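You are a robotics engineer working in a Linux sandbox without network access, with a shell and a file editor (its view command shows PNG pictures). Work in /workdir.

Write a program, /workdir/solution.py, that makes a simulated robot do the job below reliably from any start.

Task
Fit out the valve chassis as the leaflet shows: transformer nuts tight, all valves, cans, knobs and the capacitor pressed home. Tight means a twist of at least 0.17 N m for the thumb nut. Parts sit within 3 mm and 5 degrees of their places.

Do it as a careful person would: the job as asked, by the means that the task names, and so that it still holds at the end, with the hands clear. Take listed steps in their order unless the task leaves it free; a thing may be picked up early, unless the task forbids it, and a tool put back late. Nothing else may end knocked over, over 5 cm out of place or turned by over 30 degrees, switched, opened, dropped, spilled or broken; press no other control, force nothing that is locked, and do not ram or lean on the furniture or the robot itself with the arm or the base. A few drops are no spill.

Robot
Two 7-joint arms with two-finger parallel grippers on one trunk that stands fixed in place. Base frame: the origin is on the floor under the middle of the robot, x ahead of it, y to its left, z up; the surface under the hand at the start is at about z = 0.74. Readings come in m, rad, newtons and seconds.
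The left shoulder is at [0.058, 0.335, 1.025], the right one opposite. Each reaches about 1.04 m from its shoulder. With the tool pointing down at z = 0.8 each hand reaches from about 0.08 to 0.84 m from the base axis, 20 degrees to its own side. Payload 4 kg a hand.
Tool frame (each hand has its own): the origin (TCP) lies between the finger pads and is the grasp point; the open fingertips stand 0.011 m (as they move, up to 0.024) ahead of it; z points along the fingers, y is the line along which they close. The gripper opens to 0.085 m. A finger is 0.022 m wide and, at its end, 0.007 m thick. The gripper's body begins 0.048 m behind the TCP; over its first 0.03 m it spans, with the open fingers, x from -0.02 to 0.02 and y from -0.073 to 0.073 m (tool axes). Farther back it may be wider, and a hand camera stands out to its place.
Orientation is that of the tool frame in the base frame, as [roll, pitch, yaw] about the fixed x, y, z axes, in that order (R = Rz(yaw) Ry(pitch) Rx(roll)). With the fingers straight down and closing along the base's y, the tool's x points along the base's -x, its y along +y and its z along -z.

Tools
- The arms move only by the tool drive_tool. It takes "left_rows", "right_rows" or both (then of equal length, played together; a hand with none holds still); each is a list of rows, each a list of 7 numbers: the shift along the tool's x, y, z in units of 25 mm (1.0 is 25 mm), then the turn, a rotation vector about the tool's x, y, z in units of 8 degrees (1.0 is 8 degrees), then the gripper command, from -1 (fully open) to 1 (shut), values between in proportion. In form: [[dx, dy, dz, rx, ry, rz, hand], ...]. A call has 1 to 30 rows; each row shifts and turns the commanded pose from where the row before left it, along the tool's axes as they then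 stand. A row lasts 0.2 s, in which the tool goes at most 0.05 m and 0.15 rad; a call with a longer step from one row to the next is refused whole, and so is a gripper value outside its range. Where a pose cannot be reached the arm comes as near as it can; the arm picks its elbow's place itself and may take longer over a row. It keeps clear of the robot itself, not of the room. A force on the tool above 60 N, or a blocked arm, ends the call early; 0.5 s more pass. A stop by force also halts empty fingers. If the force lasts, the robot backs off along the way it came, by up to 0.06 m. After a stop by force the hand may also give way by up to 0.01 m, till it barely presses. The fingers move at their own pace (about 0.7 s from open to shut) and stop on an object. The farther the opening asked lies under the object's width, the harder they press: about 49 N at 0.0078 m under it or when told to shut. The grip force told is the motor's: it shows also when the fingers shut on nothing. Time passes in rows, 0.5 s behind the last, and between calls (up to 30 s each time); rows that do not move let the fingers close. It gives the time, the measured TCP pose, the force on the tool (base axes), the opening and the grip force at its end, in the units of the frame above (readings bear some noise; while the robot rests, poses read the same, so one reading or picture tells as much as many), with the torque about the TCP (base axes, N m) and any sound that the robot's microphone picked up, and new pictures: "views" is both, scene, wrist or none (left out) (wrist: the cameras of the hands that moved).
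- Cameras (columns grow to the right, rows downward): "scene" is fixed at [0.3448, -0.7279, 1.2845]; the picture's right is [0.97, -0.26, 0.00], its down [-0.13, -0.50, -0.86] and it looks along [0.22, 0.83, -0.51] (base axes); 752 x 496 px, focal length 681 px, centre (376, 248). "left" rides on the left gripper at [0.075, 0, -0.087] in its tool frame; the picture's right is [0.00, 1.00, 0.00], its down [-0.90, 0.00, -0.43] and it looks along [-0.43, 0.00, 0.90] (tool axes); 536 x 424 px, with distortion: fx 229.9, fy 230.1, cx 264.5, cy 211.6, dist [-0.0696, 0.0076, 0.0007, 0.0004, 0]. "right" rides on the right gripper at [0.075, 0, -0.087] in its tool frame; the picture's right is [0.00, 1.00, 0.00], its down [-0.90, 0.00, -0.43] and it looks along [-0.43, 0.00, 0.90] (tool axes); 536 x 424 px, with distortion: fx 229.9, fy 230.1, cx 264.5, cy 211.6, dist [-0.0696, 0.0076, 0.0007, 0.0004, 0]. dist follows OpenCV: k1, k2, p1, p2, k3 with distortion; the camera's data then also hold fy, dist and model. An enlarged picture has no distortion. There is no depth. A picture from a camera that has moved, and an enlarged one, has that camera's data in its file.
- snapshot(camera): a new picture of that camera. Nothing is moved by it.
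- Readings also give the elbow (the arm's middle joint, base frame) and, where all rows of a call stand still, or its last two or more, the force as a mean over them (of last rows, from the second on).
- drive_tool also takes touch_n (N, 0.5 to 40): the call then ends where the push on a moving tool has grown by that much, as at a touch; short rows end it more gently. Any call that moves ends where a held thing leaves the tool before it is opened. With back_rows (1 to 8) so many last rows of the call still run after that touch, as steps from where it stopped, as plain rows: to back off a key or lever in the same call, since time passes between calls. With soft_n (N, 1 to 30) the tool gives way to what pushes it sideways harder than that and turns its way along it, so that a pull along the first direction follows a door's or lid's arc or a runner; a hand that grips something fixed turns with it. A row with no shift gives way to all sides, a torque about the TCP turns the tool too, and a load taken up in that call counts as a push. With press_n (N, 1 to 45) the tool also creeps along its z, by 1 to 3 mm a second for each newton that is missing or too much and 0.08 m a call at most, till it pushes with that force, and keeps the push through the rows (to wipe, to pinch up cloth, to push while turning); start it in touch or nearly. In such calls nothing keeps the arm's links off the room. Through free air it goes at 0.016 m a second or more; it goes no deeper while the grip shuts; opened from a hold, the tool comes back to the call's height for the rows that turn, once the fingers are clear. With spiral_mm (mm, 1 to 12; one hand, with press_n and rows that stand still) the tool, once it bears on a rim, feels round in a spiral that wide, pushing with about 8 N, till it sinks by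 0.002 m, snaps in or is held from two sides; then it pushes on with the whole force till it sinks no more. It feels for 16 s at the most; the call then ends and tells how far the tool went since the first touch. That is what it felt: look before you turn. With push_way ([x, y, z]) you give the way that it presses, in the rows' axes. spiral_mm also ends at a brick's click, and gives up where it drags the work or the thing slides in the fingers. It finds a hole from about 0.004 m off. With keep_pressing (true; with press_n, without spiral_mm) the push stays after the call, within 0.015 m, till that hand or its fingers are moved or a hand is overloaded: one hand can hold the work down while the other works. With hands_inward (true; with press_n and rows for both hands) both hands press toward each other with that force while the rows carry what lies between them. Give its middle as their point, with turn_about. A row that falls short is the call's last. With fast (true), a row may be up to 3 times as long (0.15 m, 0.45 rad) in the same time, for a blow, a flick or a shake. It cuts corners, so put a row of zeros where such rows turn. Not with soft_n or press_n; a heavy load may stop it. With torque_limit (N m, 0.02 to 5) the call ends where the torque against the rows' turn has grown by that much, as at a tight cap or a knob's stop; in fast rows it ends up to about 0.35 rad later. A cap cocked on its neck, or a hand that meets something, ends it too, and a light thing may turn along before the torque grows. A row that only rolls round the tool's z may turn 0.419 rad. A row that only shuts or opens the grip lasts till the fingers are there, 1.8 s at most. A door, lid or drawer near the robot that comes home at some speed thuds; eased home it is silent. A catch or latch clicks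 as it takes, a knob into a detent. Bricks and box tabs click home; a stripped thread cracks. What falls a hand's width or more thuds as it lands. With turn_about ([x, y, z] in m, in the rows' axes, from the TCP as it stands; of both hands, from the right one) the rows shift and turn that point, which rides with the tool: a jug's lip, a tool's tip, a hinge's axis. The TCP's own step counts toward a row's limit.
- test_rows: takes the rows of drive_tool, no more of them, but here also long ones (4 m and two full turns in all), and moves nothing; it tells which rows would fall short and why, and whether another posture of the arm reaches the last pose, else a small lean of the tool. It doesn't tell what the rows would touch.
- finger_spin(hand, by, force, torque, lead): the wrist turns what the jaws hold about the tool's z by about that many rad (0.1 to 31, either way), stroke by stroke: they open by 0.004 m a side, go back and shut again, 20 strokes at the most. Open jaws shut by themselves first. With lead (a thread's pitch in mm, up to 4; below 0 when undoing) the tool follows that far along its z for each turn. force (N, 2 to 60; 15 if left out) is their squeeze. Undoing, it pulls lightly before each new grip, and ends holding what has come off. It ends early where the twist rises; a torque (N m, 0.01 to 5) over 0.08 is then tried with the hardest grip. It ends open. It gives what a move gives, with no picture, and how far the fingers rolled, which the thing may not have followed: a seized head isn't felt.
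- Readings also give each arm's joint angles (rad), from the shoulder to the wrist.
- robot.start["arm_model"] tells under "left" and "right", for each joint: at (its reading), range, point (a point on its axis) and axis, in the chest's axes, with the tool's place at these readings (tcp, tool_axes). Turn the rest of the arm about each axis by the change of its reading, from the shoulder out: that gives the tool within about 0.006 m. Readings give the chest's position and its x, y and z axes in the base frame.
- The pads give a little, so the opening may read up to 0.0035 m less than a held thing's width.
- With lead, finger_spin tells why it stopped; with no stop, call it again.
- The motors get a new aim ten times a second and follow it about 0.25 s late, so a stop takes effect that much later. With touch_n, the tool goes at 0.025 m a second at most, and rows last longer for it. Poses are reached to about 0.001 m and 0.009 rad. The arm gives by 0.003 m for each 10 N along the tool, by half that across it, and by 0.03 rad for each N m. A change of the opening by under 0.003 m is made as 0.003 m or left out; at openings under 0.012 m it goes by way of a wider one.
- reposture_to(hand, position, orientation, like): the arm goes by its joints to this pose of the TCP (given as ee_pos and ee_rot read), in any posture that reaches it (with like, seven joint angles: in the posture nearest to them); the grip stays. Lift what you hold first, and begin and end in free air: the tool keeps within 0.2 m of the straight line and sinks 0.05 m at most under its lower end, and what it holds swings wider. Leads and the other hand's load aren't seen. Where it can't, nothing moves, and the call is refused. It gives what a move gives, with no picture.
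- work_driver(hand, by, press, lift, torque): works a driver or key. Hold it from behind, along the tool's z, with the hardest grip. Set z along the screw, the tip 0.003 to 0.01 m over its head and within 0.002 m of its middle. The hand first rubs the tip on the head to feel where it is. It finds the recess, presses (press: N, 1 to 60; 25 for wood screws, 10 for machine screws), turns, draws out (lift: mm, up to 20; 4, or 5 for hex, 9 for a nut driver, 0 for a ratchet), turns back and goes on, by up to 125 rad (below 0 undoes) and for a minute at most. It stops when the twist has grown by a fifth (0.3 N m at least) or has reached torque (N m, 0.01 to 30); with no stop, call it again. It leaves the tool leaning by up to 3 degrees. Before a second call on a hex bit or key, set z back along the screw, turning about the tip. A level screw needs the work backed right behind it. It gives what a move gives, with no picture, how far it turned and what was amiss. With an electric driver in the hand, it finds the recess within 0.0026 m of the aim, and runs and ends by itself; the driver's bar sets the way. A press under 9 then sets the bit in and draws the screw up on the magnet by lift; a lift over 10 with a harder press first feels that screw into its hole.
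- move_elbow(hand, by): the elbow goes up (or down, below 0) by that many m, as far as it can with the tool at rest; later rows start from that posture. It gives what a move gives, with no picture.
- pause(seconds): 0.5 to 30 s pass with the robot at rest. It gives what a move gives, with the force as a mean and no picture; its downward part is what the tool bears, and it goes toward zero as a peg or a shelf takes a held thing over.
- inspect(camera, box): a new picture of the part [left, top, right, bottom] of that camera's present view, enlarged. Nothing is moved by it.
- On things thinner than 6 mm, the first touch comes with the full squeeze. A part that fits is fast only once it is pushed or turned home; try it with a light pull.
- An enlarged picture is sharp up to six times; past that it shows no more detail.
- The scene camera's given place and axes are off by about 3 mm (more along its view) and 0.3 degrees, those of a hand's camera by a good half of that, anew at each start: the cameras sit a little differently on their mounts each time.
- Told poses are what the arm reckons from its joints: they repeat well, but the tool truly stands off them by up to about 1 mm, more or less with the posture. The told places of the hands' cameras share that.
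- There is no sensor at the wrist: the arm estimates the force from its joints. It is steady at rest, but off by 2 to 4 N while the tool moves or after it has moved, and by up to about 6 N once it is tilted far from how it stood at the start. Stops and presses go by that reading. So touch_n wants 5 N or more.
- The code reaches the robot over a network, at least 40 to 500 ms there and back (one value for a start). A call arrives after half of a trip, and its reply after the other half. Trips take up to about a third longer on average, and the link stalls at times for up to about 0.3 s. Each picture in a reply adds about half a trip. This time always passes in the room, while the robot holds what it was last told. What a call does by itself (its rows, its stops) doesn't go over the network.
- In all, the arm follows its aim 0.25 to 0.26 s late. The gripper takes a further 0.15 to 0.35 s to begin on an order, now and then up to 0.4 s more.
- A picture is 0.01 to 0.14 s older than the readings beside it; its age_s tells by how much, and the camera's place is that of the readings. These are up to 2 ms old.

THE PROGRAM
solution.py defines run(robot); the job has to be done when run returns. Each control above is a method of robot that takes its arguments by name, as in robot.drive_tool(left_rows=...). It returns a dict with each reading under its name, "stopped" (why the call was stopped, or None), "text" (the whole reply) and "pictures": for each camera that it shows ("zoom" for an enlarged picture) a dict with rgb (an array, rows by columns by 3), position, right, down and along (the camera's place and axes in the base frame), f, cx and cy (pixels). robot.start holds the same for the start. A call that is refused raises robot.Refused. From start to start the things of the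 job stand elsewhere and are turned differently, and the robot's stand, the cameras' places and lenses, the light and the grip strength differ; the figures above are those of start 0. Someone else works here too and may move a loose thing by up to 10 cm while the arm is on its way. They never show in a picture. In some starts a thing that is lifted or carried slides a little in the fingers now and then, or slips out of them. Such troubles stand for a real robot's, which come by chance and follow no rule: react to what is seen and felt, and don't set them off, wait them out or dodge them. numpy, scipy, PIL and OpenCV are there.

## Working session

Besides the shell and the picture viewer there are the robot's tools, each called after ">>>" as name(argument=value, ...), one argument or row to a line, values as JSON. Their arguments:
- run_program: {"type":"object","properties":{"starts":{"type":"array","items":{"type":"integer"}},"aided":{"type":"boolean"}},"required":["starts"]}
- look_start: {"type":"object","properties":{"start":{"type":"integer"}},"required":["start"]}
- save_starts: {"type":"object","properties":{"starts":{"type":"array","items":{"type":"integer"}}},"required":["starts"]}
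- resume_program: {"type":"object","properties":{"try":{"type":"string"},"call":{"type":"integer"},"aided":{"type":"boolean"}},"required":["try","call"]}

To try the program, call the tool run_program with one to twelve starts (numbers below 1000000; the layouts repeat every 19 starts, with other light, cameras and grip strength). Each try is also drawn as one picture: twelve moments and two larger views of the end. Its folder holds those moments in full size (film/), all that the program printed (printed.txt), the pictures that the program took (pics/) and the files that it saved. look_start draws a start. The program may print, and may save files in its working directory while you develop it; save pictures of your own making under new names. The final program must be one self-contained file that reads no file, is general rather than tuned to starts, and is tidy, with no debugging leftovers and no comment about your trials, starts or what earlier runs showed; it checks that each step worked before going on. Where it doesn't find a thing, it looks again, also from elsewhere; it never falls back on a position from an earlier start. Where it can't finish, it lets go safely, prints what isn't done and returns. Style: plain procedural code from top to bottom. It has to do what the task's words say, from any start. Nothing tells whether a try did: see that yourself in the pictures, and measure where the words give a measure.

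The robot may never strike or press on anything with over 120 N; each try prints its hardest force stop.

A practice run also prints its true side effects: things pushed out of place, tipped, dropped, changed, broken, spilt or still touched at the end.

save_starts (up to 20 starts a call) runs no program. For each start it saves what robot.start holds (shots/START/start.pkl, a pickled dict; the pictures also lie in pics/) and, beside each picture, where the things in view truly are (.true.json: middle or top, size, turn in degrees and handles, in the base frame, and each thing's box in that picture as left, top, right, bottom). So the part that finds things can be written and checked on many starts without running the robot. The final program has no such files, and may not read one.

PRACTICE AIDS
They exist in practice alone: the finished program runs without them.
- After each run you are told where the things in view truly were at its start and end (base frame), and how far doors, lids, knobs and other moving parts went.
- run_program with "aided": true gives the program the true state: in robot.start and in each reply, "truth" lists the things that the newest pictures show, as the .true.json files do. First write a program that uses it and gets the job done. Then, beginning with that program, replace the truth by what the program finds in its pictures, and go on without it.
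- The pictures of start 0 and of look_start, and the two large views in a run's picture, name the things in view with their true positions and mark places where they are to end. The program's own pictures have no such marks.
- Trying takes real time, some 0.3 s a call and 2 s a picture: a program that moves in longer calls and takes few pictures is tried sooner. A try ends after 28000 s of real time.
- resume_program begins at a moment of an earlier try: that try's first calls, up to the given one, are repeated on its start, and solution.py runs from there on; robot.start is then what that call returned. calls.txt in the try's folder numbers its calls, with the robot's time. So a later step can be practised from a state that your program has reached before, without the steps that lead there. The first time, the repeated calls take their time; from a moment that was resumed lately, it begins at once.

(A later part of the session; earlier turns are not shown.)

```bash
cd /workdir && ls && wc -l src/* && cat src/10_head.py src/15_models.py
```

```text
__pycache__
build.sh
data
exp
pics
runs
shots
solution.py
src
start0
tmp
   83 src/10_head.py
  179 src/15_models.py
  244 src/20_arm.py
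  151 src/30_camera.py
  321 src/40_find.py
  112 src/50_look.py
  236 src/60_plan.py
  276 src/70_act.py
   70 src/90_run.py
 1672 total
"""Fit out the valve chassis in the leaflet's order."""
from functools import cache
from itertools import combinations, islice, product
from types import SimpleNamespace

import cv2
import numpy as np
from scipy.optimize import least_squares, milp
from scipy.spatial.transform import Rotation

HANDS = ("left", "right")
OTHER = {"left": "right", "right": "left"}
SIDE = {"left": 1.0, "right": -1.0}
UP = np.array([0.0, 0.0, 1.0])
TABLE, FAR_EDGE = 0.74, 0.97
FULL_OPEN = 0.085
MAT = np.array([80.0, 140.0, 118.0])
CAMERA_AT = np.array([0.075, 0.0, -0.087])
CAMERA_AXES = np.array([[0.0, -0.903, -0.43], [1.0, 0.0, 0.0], [0.0, -0.43, 0.903]])
PICTURE_SIZE, FOCAL = np.array([536, 424]), 230
SHOULDER = {hand: np.array([0.058, 0.335 * SIDE[hand], 1.025]) for hand in HANDS}
UPPER_ARM, FOREARM, WRIST_BACK = 0.4208, 0.3143, 0.3095
MAX_STRETCH, LOADED_STRETCH = 0.732, 0.705
USUAL_JOINTS = [0.0, 0.5, 0.0, 1.5, 0.0, 1.2, 0.0]
ARM_STIFFNESS, PRESS_SLANT, GRIP_SHARE = 1500, 0.33, 0.66
DETOUR = 12.0


class Trouble(Exception):
    """A step did not work out as it should."""


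# ---------------------------------------------------------------- geometry

def unit(v):
    v = np.asarray(v, float)
    return v / np.linalg.norm(v)


def turn(vector):
    """Rotation matrix of a rotation vector."""
    x, y, z = vector
    angle = np.sqrt(x * x + y * y + z * z)
    if angle < 1e-12:
        return np.eye(3)
    k = np.array([[0, -z, y], [z, 0, -x], [-y, x, 0]]) / angle
    return np.eye(3) + np.sin(angle) * k + (1 - np.cos(angle)) * k @ k


def turn_vector(matrix):
    return Rotation.from_matrix(matrix).as_rotvec()


def yawed(angle):
    return turn([0.0, 0.0, angle])


def heading(angle):
    return np.array([np.cos(angle), np.sin(angle), 0.0])


def swing(a, b):
    """Rotation vector of the shortest turn from direction a to direction b."""
    axis = np.cross(a, b)
    size = np.linalg.norm(axis)
    return axis * (np.arctan2(size, a @ b) / size) if size > 1e-9 else np.zeros(3)


def tool_axes(camera_side, pointing):
    """Tool orientation with the fingers along `pointing` and the camera toward `camera_side`."""
    z = unit(pointing)
    x = unit(camera_side - z * (camera_side @ z))
    return np.column_stack([x, np.cross(z, x), z])


def tip_ahead(opening):
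    """How far the fingertips stand ahead of the TCP at this opening."""
    return np.sqrt(0.0575 ** 2 - (opening / 2 - 0.0057) ** 2) - 0.033


def lowest_tip(axes):
    """The point, in the tool frame, with which the shut fingers first touch a level surface."""
    return np.array([-0.011 * np.clip(axes[2, 0] / 0.1, -1, 1), 0, tip_ahead(0.0)])


# ---------------------------------------------------------------- what the things look like (mm, RGB)

def features(rgb):
    """Colours as two hue values and a brightness, all zero on the bench mat."""
    def raw(colour):
        red, green, blue = np.moveaxis(np.asarray(colour, np.float32), -1, 0)
        total = red + green + blue + 30
        return np.stack([10 * (red - green) / total, 10 * (blue - green) / total, np.log(total)], -1)
    return raw(rgb) - raw(MAT)


def band(low, high, radius, colour, at=(0, 0), taper=1.0, glass=0.0):
    """A round piece of a shape, from `low` to `high` along the shape's axis.

    With `glass` it takes on the hue of what lies under it, and that share of its brightness."""
    angles = np.arange(12) * np.pi / 6
    return prism(low, high, 1.02 * radius * np.column_stack([np.cos(angles), np.sin(angles)]), colour, at, taper, glass)


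def block(low, high, size, colour, at=(0, 0)):
    corners = np.tile([[1, 1], [-1, 1], [-1, -1], [1, -1]], (3, 1))
    return prism(low, high, corners * size / 2, colour, at, 1.0, 0.0)


def prism(low, high, outline, colour, at, taper, glass):
    points = np.column_stack([np.vstack([outline, outline * taper]) + at, np.repeat([low, high], 12)])
    return points, [*features(colour).tolist(), 1.0], glass


def shape(pieces, length, radius=0.0, count=0, pins=0.0, dome=0.0):
    """A kind of thing. Its frame lies at the middle of its length, with z from its base to its top."""
    points = (np.array([piece[0] for piece in pieces]) - [0, 0, length / 2]) / 1000
    return SimpleNamespace(points=points, colours=np.array([piece[1] for piece in pieces]),
                           glass=np.array([piece[2] for piece in pieces]),
                           length=length / 1000, radius=radius / 1000, count=count, pins=pins / 1000, dome=dome / 1000)


def valve(length, radius, count, pins, base, base_colour):
    tint, dome = (31, 59, 47), length - 0.6 * radius
    return shape([band(base, dome, radius, tint, glass=1.8),
                  band(dome, length, 0.9 * radius, tint, taper=0.5, glass=1.0),
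                  band(0, 6.5, pins, (95, 115, 105)),
                  band(6.5, base, radius, base_colour),
                  band(base, dome, 0.7 * radius, (62, 68, 62)),
                  band(dome, length - 1.5, 0.75 * radius, (62, 73, 66), taper=0.5)],
                 length, radius, count, pins, dome=radius)


def standing_valve(length, radius, base):
    equator = length - radius
    return shape([band(6.5, base, radius, (12, 26, 20), glass=0.5),
                  band(base, equator, radius, (52, 96, 79), glass=0.5),
                  band(base, equator, 0.62 * radius, (24, 48, 39), glass=0.5),
                  band(equator - 0.25 * radius, equator + 0.25 * radius, 0.97 * radius, (42, 62, 57)),
                  band(equator + 0.25 * radius, equator + 0.35 * radius, 0.75 * radius, (100, 100, 103)),
                  band(equator + 0.4 * radius, equator + 0.5 * radius, 0.27 * radius, (195, 195, 200))], length)


def rack(size, holes):
    return shape([block(0, 15, size, RACK_SIDE), block(15, 15.1, size, WOOD),
                  *[band(15.1, 15.2, radius, (85, 65, 45), (x, y)) for x, y, radius in holes]], 15)


BLACK, YELLOW, CREAM, STEEL = (12, 15, 12), (210, 175, 50), (225, 220, 187), (115, 119, 115)
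BRASS, WOOD, ALUMINIUM, BLUE = (180, 148, 36), (225, 190, 120), (196, 198, 194), (29, 63, 130)
RACK_SIDE, CHASSIS_SIDE = (66, 57, 26), (43, 68, 56)
BACKDROPS = np.column_stack([features([MAT, WOOD, ALUMINIUM]), np.zeros(3)])
PLATE, RING_TOP, PLATE_SIZE = 45, 54, (298, 158)
STUDS, SHAFTS, LABELS = ((-108, 0), (-108, 52)), ((20, -57), (100, -57)), ((-14, -60), (66.5, -60))
SOCKETS = {"capacitor": (16.4, 10.6, (58, 85, 165), [(-108, -54)]),
           "large valve": (16.9, 11.2, (55, 55, 53), [(-38, 52)]),
           "tall valve": (11.9, 7.8, (95, 67, 55), [(20, 52), (70, 52), (120, 52)]),
           "small valve": (10.2, 5.3, (200, 198, 186), [(-40, -2), (40, -2), (120, -2)]),
           "coil can": (13.4, 9.2, (195, 115, 50), [(0, -2), (80, -2)])}
RINGS = [(at, outer, inner, colour) for outer, inner, colour, places in SOCKETS.values() for at in places]
RACK_HOLES = {"small rack": [(-65, 0, 8), (-5, 0, 8), (60, 0, 9.5)],
              "large rack": [(-55, 30, 5.5), (0, 30, 5.5), (55, 30, 5.5),
                             (-85, -30, 10), (-25, -30, 6.8), (30, -30, 6.8), (85, -30, 6.8)]}
LANDMARKS = ([(*at, RING_TOP) for at, *_ in RINGS] + [(*at, PLATE) for at in SHAFTS + LABELS]
             + [(x * PLATE_SIZE[0] / 2, y * PLATE_SIZE[1] / 2, PLATE) for x in (-1, 1) for y in (-1, 1)])
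LEAFLET_WIDTH, LEAFLET_SLANT, LEAFLET_LEAN = 0.411, 0.3, np.radians(30)
FLAT_PARTS, CANS = ("transformer", "nut", "knob"), ("capacitor", "screening can", "coil can", "knob")
USUAL_FIT = {"small valve": 0.72, "tall valve": 0.74, "large valve": 0.73, "screening can": 0.76}
SIZES = {"chassis": (300, 160), "small rack": (190, 60), "large rack": (230, 120), "transformer": (52, 72)}
NUT_FACES = [band(-0.1, 0, 2.8, (40, 35, 15)), band(0, 0.1, 12.8, BRASS),
             band(13, 13.1, 12.8, BRASS), band(13.1, 13.2, 2.8, (40, 35, 15))]
KNOB_FACES = [band(0, 0.1, 7.5, (45, 58, 18)), band(0.1, 0.2, 12, (190, 185, 145)),
              band(16, 16.9, 12, CREAM), band(16.9, 17, 8, YELLOW)]
EASEL = np.array([[x, y, z] for x, z in [(0, 0), (150, 260), (200, 0)] * 4 for y in (-205, 205)])
SHAPES = {
    "chassis": shape([block(0, PLATE, SIZES["chassis"], CHASSIS_SIDE), block(PLATE, PLATE + 0.1, PLATE_SIZE, ALUMINIUM),
                      *[block(PLATE + 0.1, PLATE + 0.2, (34, 8), (110, 110, 108), at) for at in LABELS],
                      *[band(PLATE, RING_TOP, outer, colour, at) for at, outer, inner, colour in RINGS],
                      *[band(RING_TOP, RING_TOP + 0.1, inner, (42, 36, 32), at) for at, outer, inner, colour in RINGS],
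                      *[band(PLATE, 91, 2.5, STEEL, at) for at in STUDS],
                      *[band(PLATE, 48, 6.5, YELLOW, at) for at in SHAFTS],
                      *[band(48, 60.5, 3, STEEL, at) for at in SHAFTS]], 0),
    "leaflet": shape([(EASEL, [*features((175, 172, 165)).tolist(), 1.0], 0.0)], 0),
    "small rack": rack(SIZES["small rack"], RACK_HOLES["small rack"]),
    "large rack": rack(SIZES["large rack"], RACK_HOLES["large rack"]),
    "transformer": shape([block(0.1, 35, SIZES["transformer"], (12, 27, 18)),
                          block(35, 35.1, SIZES["transformer"], (52, 72, 55)),
                          block(35.1, 37, (44, 24), YELLOW),
                          *[band(low, low + 0.1, 3.8, BLACK, (0, y)) for low in (0, 35.1) for y in (-26, 26)]],
                         37, 26, 1),
    "nut": shape([band(0.1, 13, 12.8, (150, 128, 35)), *NUT_FACES], 13, 12.8, 2),
    "capacitor": shape([band(0, 6.5, 7, (65, 105, 90)), band(6.5, 64.5, 15.5, BLUE), band(64.5, 65, 13, (35, 65, 56))],
                       65, 15.5, 1, 8),
    "large valve": valve(89, 15.5, 1, 9, 26, (60, 44, 37)),
    "tall valve": valve(73, 11, 3, 6, 10, (130, 152, 140)),
    "small valve": valve(51, 9.5, 3, 5, 10, (130, 152, 140)),
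    "screening can": shape([band(0, 0.1, 11, BLACK), band(0.1, 58, 13, (31, 37, 35)),
                            band(58, 58.9, 7, (130, 140, 132)), band(58.9, 59, 4, BLACK)], 59, 13, 3),
    "coil can": shape([band(0, 6.5, 6, (65, 105, 85)), band(6.5, 54.5, 13, (105, 66, 23)), band(54.5, 56, 3, BLACK)],
                      56, 13, 2, 7),
    "knob": shape([band(0.2, 16, 12.8, (195, 200, 160)), *KNOB_FACES], 17, 12.8, 2),
}
# Seen from above, a standing part's side is dim or mirrors what it stands on, and its top mirrors the lamps.
STANDING = {
    "nut": shape([band(0.1, 13, 12.8, (95, 90, 30)), *NUT_FACES], 13),
    "capacitor": shape([band(6.4, 6.5, 13, BLACK), band(6.5, 64.5, 16, BLUE), band(64.5, 65, 13, (175, 175, 180))], 65),
    "large valve": standing_valve(89, 15.5, 26),
    "tall valve": standing_valve(73, 11, 10),
    "small valve": standing_valve(51, 9.5, 10),
    "screening can": shape([band(0, 58, 13, (16, 38, 30), glass=1.0), band(-0.1, 0, 11, BLACK),
                            band(58, 58.1, 13, (50, 52, 50)), band(58.1, 58.9, 6.7, (215, 215, 215)),
                            band(58.9, 59, 4.2, (55, 55, 55))], 59),
    "knob": shape([band(0.2, 16, 12.8, (107, 115, 86)), *KNOB_FACES], 17),
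}
PARTS = [kind for kind, model in SHAPES.items() if model.count]

# The leaflet's steps: each kind with its places on the chassis and the height of its base there.
LEAFLET = [("transformer", [(-108, 26)], PLATE),
           ("nut", STUDS, 80),
           *[(kind, SOCKETS[kind][3], 47.5) for kind in ("capacitor", "large valve", "tall valve", "small valve")],
           ("screening can", SOCKETS["small valve"][3], 46.5),
           ("coil can", SOCKETS["coil can"][3], 47.5),
           ("knob", SHAFTS, 50.5)]
STEPS = [(kind, (*at, base + 500 * SHAPES[kind].length)) for kind, places, base in LEAFLET for at in places]


def thing(kind, centre, axes):
    return SimpleNamespace(kind=kind, centre=np.array(centre, float), axes=axes, fit=-1.0)


def spot_on(item, x, y, z):
    """A point given in mm in a thing's frame."""
    return item.centre + np.array([x, y, z]).T @ item.axes.T / 1000


def solids_of(item):
    """A thing as boxes (three half sizes) and cylinders (radius and half length), each with its centre and axes."""
    model = SHAPES[item.kind]
    if item.kind == "chassis":
        posts = [(at, outer, RING_TOP) for at, outer, *_ in RINGS]
        posts += [(at, 2.5, 91) for at in STUDS] + [(at, 3, 60.5) for at in SHAFTS]
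        box = spot_on(item, 0, 0, PLATE / 2), item.axes, np.array([*SIZES["chassis"], PLATE]) / 2000
        return [box] + [(spot_on(item, *at, top / 2), item.axes, np.array([radius, top / 2]) / 1000)
                        for at, radius, top in posts]
    if item.kind == "leaflet":
        axes, half = item.axes @ turn([0, LEAFLET_LEAN, 0]), np.array([0.3, LEAFLET_WIDTH + 0.01, LEAFLET_SLANT]) / 2
        return [(item.centre + axes @ (half * [1, 0, 1]), axes, half)]
    if item.kind in SIZES:
        return [(item.centre, item.axes, np.array([*SIZES[item.kind], 1000 * model.length]) / 2000)]
    return [(item.centre, item.axes, np.array([model.radius, model.length / 2]))]


def clearance(points, solids):
    """The least distance of these points from the solids; below 0 inside one."""
    least = 1.0
    for centre, axes, half in solids:
        local = np.abs((points - centre) @ axes)
        if len(half) == 2:
            local = np.column_stack([np.hypot(local[:, 0], local[:, 1]), local[:, 2]])
        beyond = local - half
        least = min(least, (np.linalg.norm(np.maximum(beyond, 0), axis=1) + np.minimum(beyond.max(1), 0)).min())
    return least
```

```bash
cd /workdir && cat src/20_arm.py src/60_plan.py
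```

```text
# ---------------------------------------------------------------- arms

def pose_of(job, hand):
    return np.array(job.now[hand + "_ee_pos"]), Rotation.from_euler("xyz", job.now[hand + "_ee_rot"]).as_matrix()


def apart(a, b):
    """The distance and the angle between two poses."""
    return np.linalg.norm(a[0] - b[0]), np.arccos(np.clip((np.trace(a[1].T @ b[1]) - 1) / 2, -1, 1))


def alike(a, b, distance, angle):
    """Whether two poses lie within this distance and angle of each other."""
    return np.less(apart(a, b), (distance, angle)).all()


def shifted(pose, by):
    return pose[0] + by, pose[1]


def backed_off(pose, distance):
    return shifted(pose, -distance * pose[1][:, 2])


def posture(hand, pose):
    """Stretch, wrist bend, wrist roll and forward tilt of the upper arm at a pose, with the elbow uppermost."""
    reach = pose[0] - WRIST_BACK * pose[1][:, 2] - SHOULDER[hand]
    stretch = np.linalg.norm(reach)
    line, span = reach / stretch, min(max(stretch, 0.12), UPPER_ARM + FOREARM - 1e-4)
    along = (UPPER_ARM ** 2 - FOREARM ** 2 + span ** 2) / (2 * span)
    elbow = along * line + np.sqrt(UPPER_ARM ** 2 - along ** 2) * unit(UP - line * line[2])
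    x, y, z = unit(reach - elbow) @ pose[1]
    return stretch, np.arctan2(np.hypot(x, y), z), np.arctan2(-y, x), np.arccos(line[2]) - np.arccos(along / UPPER_ARM)


def strain(hand, *poses):
    """0 for easy poses, growing toward the arm's limits; above 1 they are not to be used."""
    return max(max(0.0, (stretch - 0.68) / (MAX_STRETCH - 0.68), (0.34 - stretch) / 0.06, (bend - 1.7) / 0.25,
                   (0.7 - bend) / 0.35, (abs(roll) - 2.4) / 0.45, (0.38 - tilt) / 0.2)
               for stretch, bend, roll, tilt in (posture(hand, pose) for pose in poses))


def within_reach(hand, pose, kind=None):
    """The pose, drawn in toward the shoulder if the arm, holding a part of this kind, would be overstretched."""
    reach = pose[0] - WRIST_BACK * pose[1][:, 2] - SHOULDER[hand]
    most = LOADED_STRETCH if kind == "transformer" else MAX_STRETCH
    share = min(1.0, np.sqrt(most ** 2 - reach[2] ** 2) / np.linalg.norm(reach[:2]))
    return shifted(pose, (share - 1) * reach * [1, 1, 0])


@cache
def gripper_points(opening):
    """Points all over the hand at this opening, in the tool frame: one half as boxes with a spacing, then mirrored."""
    gap, tip = 500 * opening, 1000 * tip_ahead(opening)
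    boxes = [(-11, 11, gap, gap + 7, tip - 4, tip, 6),
             *[(-11, 11, gap, gap + 10.4 + 0.4 * back, tip - back, tip - back, 7) for back in (7, 13, 20, 27, 34)],
             (-15, 15, gap + 7, gap + 28, tip - 46, tip - 39, 10), (-18, 18, gap + 10, 0.7 * gap + 40, -37, -37, 12),
             (-20, 20, 0, 0.4 * gap + 53, -52, -52, 14), (-20, 20, 0, 73, -75, -75, 14),
             (-55, 100, 0, 18, -83, -83, 18), (-55, 100, 0, 38, -120, -100, 26),
             (-45, 80, 0, 48, -170, -140, 32), (-45, 45, 0, 45, -330, -220, 55)]
    points = []
    for *bounds, spacing in boxes:
        points += product(*[np.linspace(low, high, int(np.ceil((high - low) / spacing)) + 1)
                            for low, high in np.reshape(bounds, (3, 2))])
    return np.vstack([points, np.multiply(points, [1, -1, 1])]) / 1000


def hand_points(pose, opening, hold=None):
    """Points all over the hand, and over what it holds, in the base frame."""
    points = gripper_points(round(opening, 3))
    if hold:
        points = np.vstack([points, hold.centre + SHAPES[hold.kind].points.reshape(-1, 3)[::3] @ hold.axes.T])
    return pose[0] + points @ pose[1].T


def hand_solids(job, hand, pose):
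    """A hand at a pose, with what it holds, as solids."""
    boxes = [((0, 0, -5), (15, 500 * job.now[hand + "_width"] + 28, 29)), ((0, 0, -55), (20, 73, 25)),
             ((22, 0, -125), (78, 48, 45)), ((0, 0, -250), (45, 80))]
    solids = [(pose[0] + pose[1] @ centre / 1000, pose[1], np.array(half) / 1000) for centre, half in boxes]
    return solids + (solids_of(carried(job.hold[hand], pose)) if job.hold[hand] else [])


def obstacles(job, without=None):
    """The solids of all that is known to stand on or round the bench."""
    wall = np.array([0.6, job.wall + 0.5, 1.0]), np.eye(3), np.array([1.0, 0.5, 1.0])
    clutter = np.array([FAR_EDGE + 0.5, 0.0, TABLE]), np.eye(3), np.array([0.5, 1.0, 0.08])
    items = [item for item in fixtures(job) + job.loose if item is not without]
    return [wall, clutter] + [solid for item in items for solid in solids_of(item)]


def room_at(solids, poses, opening, hold=None):
    """The least gap between a hand at these poses and the solids or the bench."""
    points = np.vstack([hand_points(pose, opening, hold) for pose in poses])
    return min(clearance(points, solids), points[:, 2].min() - TABLE)


def line_to(start, goal, step=0.045):
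    """Poses, a row apart, along a straight line."""
    distance, angle = apart(start, goal)
    spin = turn_vector(goal[1] @ start[1].T)
    count = int(np.ceil(max(distance / step, angle / 0.13, 1)))
    return [(start[0] + (goal[0] - start[0]) * share, turn(spin * share) @ start[1])
            for share in np.arange(1, count + 1) / count]


def arc_to(hand, start, goal, roll):
    """Poses, a row apart, with the wrist going straight and rolling, from `roll` on, the way round that it can."""
    lean = swing(start[1][:, 2], goal[1][:, 2])
    twist = turn_vector((turn(lean) @ start[1]).T @ goal[1])[2]
    wrist, last_wrist = backed_off(start, WRIST_BACK)[0], backed_off(goal, WRIST_BACK)[0]

    def at(share):
        axes = turn(lean * share) @ start[1] @ yawed(twist * share)
        return wrist + (last_wrist - wrist) * share + WRIST_BACK * axes[:, 2], axes

    rolls = np.unwrap([roll] + [posture(hand, at(share))[2] for share in np.linspace(0, 1, 9)])
    twist -= 2 * np.pi * np.round(rolls[-1] / (2 * np.pi))
    fine = [at(share) for share in np.linspace(0, 1, 21)]
    count = int(np.ceil(max(1, *(20 * max(np.divide(apart(a, b), (0.047, 0.14))) for a, b in zip(fine, fine[1:])))))
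    return [at(share) for share in np.arange(1, count + 1) / count]


def route(job, hand, goal, other_pose):
    """The lowest way to a pose that keeps the hand and its load clear of everything, the other hand included."""
    start, hold = job.aim[hand], job.hold[hand]
    solids = obstacles(job) + hand_solids(job, OTHER[hand], other_pose)
    opening = max(job.now[hand + "_width"], job.opening[hand])
    roll = SIDE[hand] * job.now[hand + "_joint angles"][6]
    lowest, highest = sorted((start[0][2], goal[0][2]))
    ways = []
    for back, aside in ((0, 0), (0.08, 0), (0, 0.06), (0.16, 0), (0.08, 0.12)):
        for height in (lowest, *(highest + np.array([0, 0.025, 0.05, 0.08, 0.12]))):
            lifts = [np.array([-back * (pose[0][0] > 0.6), aside * SIDE[hand], max(height - pose[0][2], 0)])
                     for pose in (start, goal)]
            first, last = (within_reach(hand, shifted(pose, lift), hold and hold.kind) if lift.any() else pose
                           for pose, lift in zip((start, goal), lifts))
            across = arc_to(hand, first, last, roll)
            path = line_to(start, first) * (first is not start) + across + line_to(last, goal) * (last is not goal)
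            checked = [pose for a, b in zip([start] + path, path) for pose in line_to(a, b, 0.024)
                       if min(np.linalg.norm((pose[0] - end[0])[:2]) for end in (start, goal)) > 0.003]
            ways.append((room_at(solids, [first, last] + checked, opening, hold), path))
            if ways[-1][0] > 0.013:
                return path
    return max(ways, key=lambda way: way[0])[1]


def rows_along(start, poses, opening):
    """Poses as the rows of drive_tool."""
    grip = float(np.clip(1 - 2 * opening / FULL_OPEN, -1, 1))
    rows = []
    for (position, axes), (next_position, next_axes) in zip([start] + poses, poses):
        shift, spin = (next_position - position) @ axes / 0.025, turn_vector(axes.T @ next_axes) / np.radians(8)
        rows.append([*shift.tolist(), *spin.tolist(), grip])
    return rows


def padded(paths):
    count = max(len(poses) for poses in paths.values())
    return {hand: poses + poses[-1:] * (count - len(poses)) for hand, poses in paths.items()}


def drive(job, paths, **options):
    """Run one hand, or both together, through lists of poses. Tells why they stopped early, if they did."""
    paths = padded(paths)
    rows = {hand + "_rows": rows_along(job.aim[hand], poses, job.opening[hand]) for hand, poses in paths.items()}
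    for first in range(0, max(map(len, rows.values())), 30):
        batch = {name: each[first:first + 30] for name, each in rows.items()}
        job.now = job.robot.drive_tool(**batch, views="none", **options)
        if job.now["stopped"]:
            break
    for hand, poses in paths.items():
        measured = pose_of(job, hand)
        distance, angle = apart(poses[-1], measured)
        trust = 1.0 if job.now["stopped"] or "press_n" in options or distance > 0.0025 or angle > 0.02 else 0.3
        job.aim[hand] = (poses[-1][0] + trust * (measured[0] - poses[-1][0]),
                         turn(trust * turn_vector(measured[1] @ poses[-1][1].T)) @ poses[-1][1])
    for hand, hold in job.hold.items():
        if hold and (job.now[hand + "_width"] < 0.008 or "left the tool" in (job.now["stopped"] or "")):
            job.hold[hand] = None
            raise Trouble(f"the {hold.kind} slipped out of the fingers")
    return job.now["stopped"]


def glide(job, hand, goal, **options):
    """A short straight move; in small steps where it is to end at a touch."""
    return drive(job, {hand: line_to(job.aim[hand], goal, 0.005 if "touch_n" in options else 0.045)}, **options)


def would_meet(job, paths):
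    """Whether the two hands would come close to each other if they went their ways together."""
    left, right = padded(paths).values()
    first, second = paths
    return any(clearance(hand_points(a, FULL_OPEN, job.hold[first]), hand_solids(job, second, b)) < 0.03
               for a, b in zip(left[2:-1], right[2:-1]))


def parked(hand):
    return np.array([0.44, 0.46 * SIDE[hand], 0.98]), tool_axes(heading(0), -UP)


def untangle(job, hand):
    """Bring an arm whose shoulder has swung over back to its usual posture, with the elbow up."""
    swivel, tilt, twist = job.now[hand + "_joint angles"][:3]
    if tilt < 0 or max(abs(swivel), abs(twist)) > 1.7:
        drive(job, {hand: route(job, hand, shifted(parked(hand), 0.02 * UP), job.aim[OTHER[hand]])})
        job.now = job.robot.reposture_to(hand=hand, position=job.now[hand + "_ee_pos"],
                                         orientation=job.now[hand + "_ee_rot"], like=USUAL_JOINTS)
        job.aim[hand] = pose_of(job, hand)


def travel(job, goals):
    """Bring hands to their poses through free air: together, or in the order given where they would meet."""
    for _ in range(3):
        due = [hand for hand, goal in goals.items() if not alike(job.aim[hand], goal, 0.004, 0.03)]
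        if not due:
            return
        for hand in due:
            untangle(job, hand)
        others = [job.aim[OTHER[due[0]]], goals[due[0]]]
        paths = {hand: route(job, hand, goals[hand], other) for hand, other in zip(due, others)}
        for group in [{hand: paths[hand]} for hand in due] if len(due) == 2 and would_meet(job, paths) else [paths]:
            if drive(job, group):
                raise Trouble("an arm was stopped on its way")
    if any(apart(job.aim[hand], goal)[0] > 0.01 for hand, goal in goals.items()):
        raise Trouble("an arm did not get where it should")


def send(job, hand, goal):
    """One hand goes to a pose while the other gets out of its way."""
    travel(job, {OTHER[hand]: parked(OTHER[hand]), hand: goal})


def set_grip(job, hand, opening):
    job.opening[hand] = opening
    drive(job, {hand: [job.aim[hand]]})
    return job.now[hand + "_width"]


def let_go(job, hand, slack):
    job.hold[hand] = None
    set_grip(job, hand, min(job.now[hand + "_width"] + slack, FULL_OPEN))


# ---------------------------------------------------------------- choosing grasps

def hold_of(part, pose):
    """A part's place in the frame of the tool that takes it. The jaws centre it and turn it square to themselves."""
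    position, axes = pose
    own = axes.T @ part.axes
    if part.kind != "transformer" and abs(own[1, 2]) < 0.5:
        own = tool_axes(np.cross([0, 1, 0], own[:, 2]), own[:, 2])
    across = own[:, np.abs(own[1]).argmax()]
    squaring = turn(swing(across, np.round(across[1]) * np.array([0, 1, 0])))
    return thing(part.kind, (part.centre - position) @ axes * [1, 0, 1], squaring @ own)


def carrying(hold, centre, axes):
    """The tool pose that puts a held part at this place."""
    tool = axes @ hold.axes.T
    return centre - tool @ hold.centre, tool


def carried(hold, pose):
    return thing(hold.kind, pose[0] + pose[1] @ hold.centre, pose[1] @ hold.axes)


def grip_lines(part):
    """Where the jaws can close on a part: a cost, the point between them, their direction and the width there."""
    model, axis = SHAPES[part.kind], part.axes[:, 2]
    if part.kind == "transformer":
        return [(2.0 * i, part.centre, sign * part.axes[:, i], SIZES["transformer"][i] / 1000)
                for i, sign in product((0, 1), (1, -1))]
    if not is_lying(part):
        point = part.centre + UP * (model.length / 2 - model.dome - 0.003)
        return [(0.0, point, heading(angle), 2 * model.radius) for angle in np.radians(np.arange(0, 360, 20))]
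    across = np.cross(UP, axis)
    near_base = model.length / 2 if part.kind in FLAT_PARTS else max(model.length - model.dome - 0.041, 0.01)
    places = [(0.0, near_base), (0.7, near_base + 0.007), (1.0, max(near_base - 0.012, 0.009)),
              (1.2, model.length / 2), (1.5, model.length - model.dome - 0.008)]
    lines = [(cost, part.centre + (place - model.length / 2) * axis, sign * across, 2 * model.radius)
             for (cost, place), sign in product(places, (1, -1))]
    if model.length < FULL_OPEN - 0.008:
        for aside, skew, sign in product((0, -0.004, 0.004, -0.007, 0.007), (0, -0.2, 0.2), (1, -1)):
            cost = 3.0 + 200 * abs(aside) + 8 * abs(skew)
            lines.append((cost, part.centre + aside * across, sign * yawed(skew) @ axis, model.length))
    return lines


def grasps(job, part):
    """The ways to take a part that keep the fingertips off what it rests on, the plainest first."""
    floor, ways = floor_at(job, part.centre), []
    for cost, point, closing, width in grip_lines(part):
        rolls = (0, -12, 12, -22, 22) if is_lying(part) and abs(closing @ part.axes[:, 2]) < 0.5 else (0,)
        upright = tool_axes(np.cross(UP, closing), -UP)
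        for roll, pitch, slack in product(rolls, (0, -15, 15, -30, 30, -45, 45), (0.014, 0.007)):
            axes = upright @ turn([np.radians(roll), 0, 0]) @ turn([0, np.radians(pitch), 0])
            opening = min(width + slack, FULL_OPEN)
            droop = 0.011 * abs(axes[2, 0]) + (opening / 2 + 0.008) * abs(axes[2, 1])
            deep = min((point[2] - floor - 0.0015 - droop) / -axes[2, 2], 0.015 if is_lying(part) else 0.022)
            for depth, shallow in ((deep, 0.0), (0.004 if is_lying(part) else 0.6 * deep, 1.0)):
                if 0.003 <= depth <= deep:
                    pose = point + axes[:, 2] * (depth - tip_ahead(width)), axes
                    failures = sum(alike(pose, failed, 0.006, 0.15) for failed in job.failed_grasps)
                    total = cost + abs(pitch) / 25 + abs(roll) / 8 + shallow + (slack < 0.01) + 3 * failures
                    ways.append(SimpleNamespace(cost=total, pose=pose, opening=opening, width=width))
    return sorted(ways, key=lambda way: way.cost)


def crowding(room):
    return np.inf if room < 0.0015 else 4 * max(0.0, 1 - room / 0.006)


def effort(hand, *poses):
    load = strain(hand, *poses)
    return np.inf if load > 1 else 2 * load


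def overreach(hand, pose, kind):
    """A cost for holding a part so far out that the arm would sag under it."""
    return 150 * apart(pose, within_reach(hand, pose, kind))[0]


def hover_rise(job, kind, place):
    """How far above its place a part has to be to pass over all that stands on the chassis."""
    highest = max([91] + [z + 500 * SHAPES[other].length for other, (_, _, z) in job.fitted])
    return (highest + 16 - place[2]) / 1000 + SHAPES[kind].length / 2


def best_placing(job, hand, hold, place):
    """The best turn, about the upright, in which a held part can be brought home; and its cost."""
    best = np.inf, None
    if hold.axes[2, 2] > (-0.999 if hold.kind == "nut" else -0.85 if hold.kind == "transformer" else -0.9):
        return best
    solids, rise = obstacles(job), hover_rise(job, hold.kind, place)
    opening = 2 * SHAPES[hold.kind].radius + 0.008 if abs(hold.axes[1, 1]) < 0.5 or hold.kind != "transformer" else 0.08
    for angle in np.radians(np.arange(0, 360, 180 if hold.kind == "transformer" else 15)):
        pose = carrying(hold, spot_on(job.chassis, *place), job.chassis.axes @ yawed(angle))
        above = shifted(pose, (rise - 0.01) * UP)
        cost = effort(hand, pose, above) + overreach(hand, above, hold.kind) + 0.2 * abs(posture(hand, pose)[2])
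        if cost < best[0]:
            lowest = shifted(pose, 0.006 * UP) if hold.kind == "nut" else pose
            cost += crowding(clearance(hand_points(lowest, opening), solids) - 0.001)
            best = min(best, (cost, angle), key=lambda option: option[0])
    return best


def best_receiving(job, hand, kind, taken, place):
    """The best hold from above, on a part whose lower `taken` metres lie in the other hand; and its cost."""
    model, best = SHAPES[kind], (np.inf, None)
    shaft, pads = model.length - model.dome, UP * (tip_ahead(2 * model.radius) - 0.008)
    for lean, grip in product(np.radians([0, -8, 8, -16, 16, -24, 24]), (0.026, 0.018)):
        tips = 0.0045 if kind in FLAT_PARTS else max(shaft - grip, taken + 0.011 * abs(np.sin(lean)))
        held = shaft - tips
        cost = 10 * abs(lean) + 120 * (0.026 - held)
        if cost < best[0] and held > 0.008:
            axes = turn([0, np.pi + lean, 0])
            hold = thing(kind, pads + axes[:, 2] * (model.length / 2 - tips - 0.008), axes)
            best = min(best, (cost + best_placing(job, hand, hold, place)[0], hold), key=lambda option: option[0])
    return best


def onward(job, hand, hold, place, memo):
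    """What can follow a grasp: its cost, and the hold for the other hand if the part is to be handed over."""
    slope, model = hold.axes[2, 2], SHAPES[hold.kind]
    if hold.kind != "transformer" and -0.05 < slope < 0.75 and abs(hold.axes[1, 2]) < 0.5:
        crossing = model.length / 2 - hold.centre[0] / hold.axes[0, 2]
        key = hand, round(crossing + 0.015 + 0.01 * slope, 3)
        if key not in memo:
            memo[key] = best_receiving(job, OTHER[hand], hold.kind, key[1], place)
        return 1 + memo[key][0], memo[key][1]
    key = hand, *np.round(hold.centre, 3), *np.round(hold.axes.ravel(), 2)
    if key not in memo:
        memo[key] = best_placing(job, hand, hold, place)[0]
    return memo[key], None


def solids_round(job, part):
    """The solids near a part, but for the one that it rests on."""
    floor = floor_at(job, part.centre)
    return [solid for solid in obstacles(job, part)
            if clearance(part.centre[None], [solid]) < 0.25 and abs(solid[0][2] + solid[2][-1] - floor) > 0.001]


def plan_pick(job, part, place):
    """The best hand and grasp for a part. Where none leads on to `place`, the part is to be put aside first."""
    solids, best, memo = solids_round(job, part), SimpleNamespace(cost=np.inf), {}
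    for way in grasps(job, part):
        for hand in HANDS if way.cost < best.cost else ():
            hover, lifted = backed_off(way.pose, 0.065), shifted(way.pose, 0.025 * UP)
            distance, angle = apart(job.aim[hand], hover)
            cost = way.cost + effort(hand, way.pose, hover, lifted) + overreach(hand, lifted, part.kind)
            cost += min(8 * distance + 4 * angle, 1.0) + 0.1 * angle
            if cost < best.cost:
                hold = hold_of(part, way.pose)
                further, receiving = onward(job, hand, hold, place, memo) if place else (np.inf, None)
                cost += min(further, DETOUR)
            if cost < best.cost:
                cost += crowding(clearance(hand_points(way.pose, way.opening), solids))
            if cost < best.cost:
                best = SimpleNamespace(cost=cost, part=part, hand=hand, way=way, hover=hover, hold=hold,
                                       receiving=receiving, aside=further > DETOUR)
    return best


def plan_nudge(job, part):
    """A hand, a pose with its shut fingertips on top of a part, and the shift that gives the part most room."""
    model, solids = SHAPES[part.kind], solids_round(job, part)
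    core = part.centre + np.linspace(-0.4, 0.4, 5)[:, None] * model.length * part.axes[:, 2]
    shifts = [0.035 * heading(angle) for angle in np.radians(np.arange(0, 360, 15))]
    shift = max(shifts, key=lambda shift: sum(clearance(core + share * shift, solids) for share in (0.15, 0.4, 0.8)))
    top, options = part.centre + UP * (model.radius if is_lying(part) else model.length / 2), []
    for hand, angle, pitch in product(HANDS, np.radians(np.arange(0, 360, 20)), np.radians([0, -20, 20, -40, 40])):
        axes = tool_axes(heading(angle), -UP) @ turn([0, pitch, 0])
        pose = top - axes @ lowest_tip(axes), axes
        poses = [pose, shifted(pose, shift), shifted(pose, 0.06 * UP)]
        cost = effort(hand, *poses) + 3 * abs(pitch) + abs(unit(shift) @ axes[:, 1])
        options.append((cost + crowding(room_at(solids, poses, 0.0)) if cost < np.inf else cost, hand, pose))
    cost, hand, pose = min(options, key=lambda option: option[0])
    if cost == np.inf:
        raise Trouble(f"the fingers can't get at the {part.kind}")
    return hand, pose, shift


def plan_handover(job, giver, receiving):
    """Poses for both hands, in a V low over the free bench, and the pose from which the taking hand comes in."""
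    hold, taker, solids, options = job.hold[giver], OTHER[giver], obstacles(job), []
    rise = np.pi / 4 - np.arcsin(hold.axes[2, 2]) / 2
    pointing = np.array([0, SIDE[taker] * np.cos(rise), np.sin(rise)])
    axes = tool_axes(np.cross([1.0, 0, 0], pointing), pointing)
    opening, beyond_top = 2 * SHAPES[hold.kind].radius + 0.028, (SHAPES[hold.kind].dome + 0.05) * pointing
    for x, y, z in product((0.37, 0.43, 0.49, 0.55, 0.61), np.arange(-0.35, 0.31, 0.05), (0.82, 0.86, 0.9, 0.95)):
        centre = np.array([x, y, z])
        giving = min((carrying(hold, centre, axes @ yawed(angle)) for angle in (0, np.pi)),
                     key=lambda pose: pose[1][2, 2])
        taking = max((carrying(receiving, centre, axes @ yawed(angle)) for angle in (np.pi / 2, -np.pi / 2)),
                     key=lambda pose: pose[1][0, 0])
        off_chassis = clearance(np.array([[x, y, TABLE + 0.01]]), solids_of(job.chassis)[:1])
        cost = effort(giver, giving) + effort(taker, taking, shifted(taking, beyond_top)) + 10 * z
        cost += 25 * max(0.1 - off_chassis, 0) + 10 * max(0.43 - x, 0) + 2 * np.linalg.norm(centre - job.aim[giver][0])
        options.append((cost, giving, taking))
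    for cost, giving, taking in sorted(options, key=lambda option: option[0]):
        waiting = shifted(taking, beyond_top)
        if cost < np.inf and room_at(solids, [giving, backed_off(giving, 0.06), taking, waiting], opening) > 0.02:
            return giving, taking, waiting
    raise Trouble("there is no room to hand the part over")


def plan_aside(job, hand, pickers):
    """A pose that sets the held part down in the open, in easy reach of one of the `pickers`."""
    hold, solids, options = job.hold[hand], obstacles(job), []
    model, axes = SHAPES[hold.kind], hold.rest
    height = TABLE + (model.radius if abs(axes[2, 2]) < 0.5 else model.length / 2)
    for x, y in product(np.arange(0.34, 0.72, 0.03), np.arange(-0.42, 0.55, 0.03)):
        centre = np.array([x, y, height])
        free = clearance(np.array([[x, y, TABLE + 0.01]]), solids) - model.length / 2
        stretch = min(abs(np.linalg.norm((centre - SHOULDER[picker])[:2]) - 0.51) for picker in pickers)
        cost = 100 * max(0.05 - free, 0) + 100 * max(stretch - 0.15, 0) + 2 * np.linalg.norm(centre - job.aim[hand][0])
        for angle in np.radians(np.arange(0, 360, 45)) if free > 0.015 else ():
            pose = carrying(hold, centre, yawed(angle) @ axes)
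            turning = 0.2 * apart(job.aim[hand], pose)[1]
            options.append((cost + effort(hand, pose, shifted(pose, 0.05 * UP)) + turning, pose))
    opening = min(job.now[hand + "_width"] + 0.014, FULL_OPEN)
    for cost, pose in sorted(options, key=lambda option: option[0]):
        if cost < np.inf and clearance(hand_points(pose, opening), solids) > 0.008:
            return pose
    raise Trouble("there is no room to put the part down")


def pickers_for(job, kind, place):
    """The hands that can take a part from a handy spot and get it to its place."""
    if kind in FLAT_PARTS:
        axes = turn([0, np.pi, 0]) @ yawed(np.pi / 2 * (kind == "transformer"))
        hold = thing(kind, UP * (0.0255 - SHAPES[kind].length / 2), axes)
        costs = {hand: best_placing(job, hand, hold, place)[0] for hand in HANDS}
    else:
        costs = {hand: best_receiving(job, OTHER[hand], kind, 0.025, place)[0] for hand in HANDS}
    return [hand for hand in HANDS if costs[hand] <= min(costs.values()) + 2]
```

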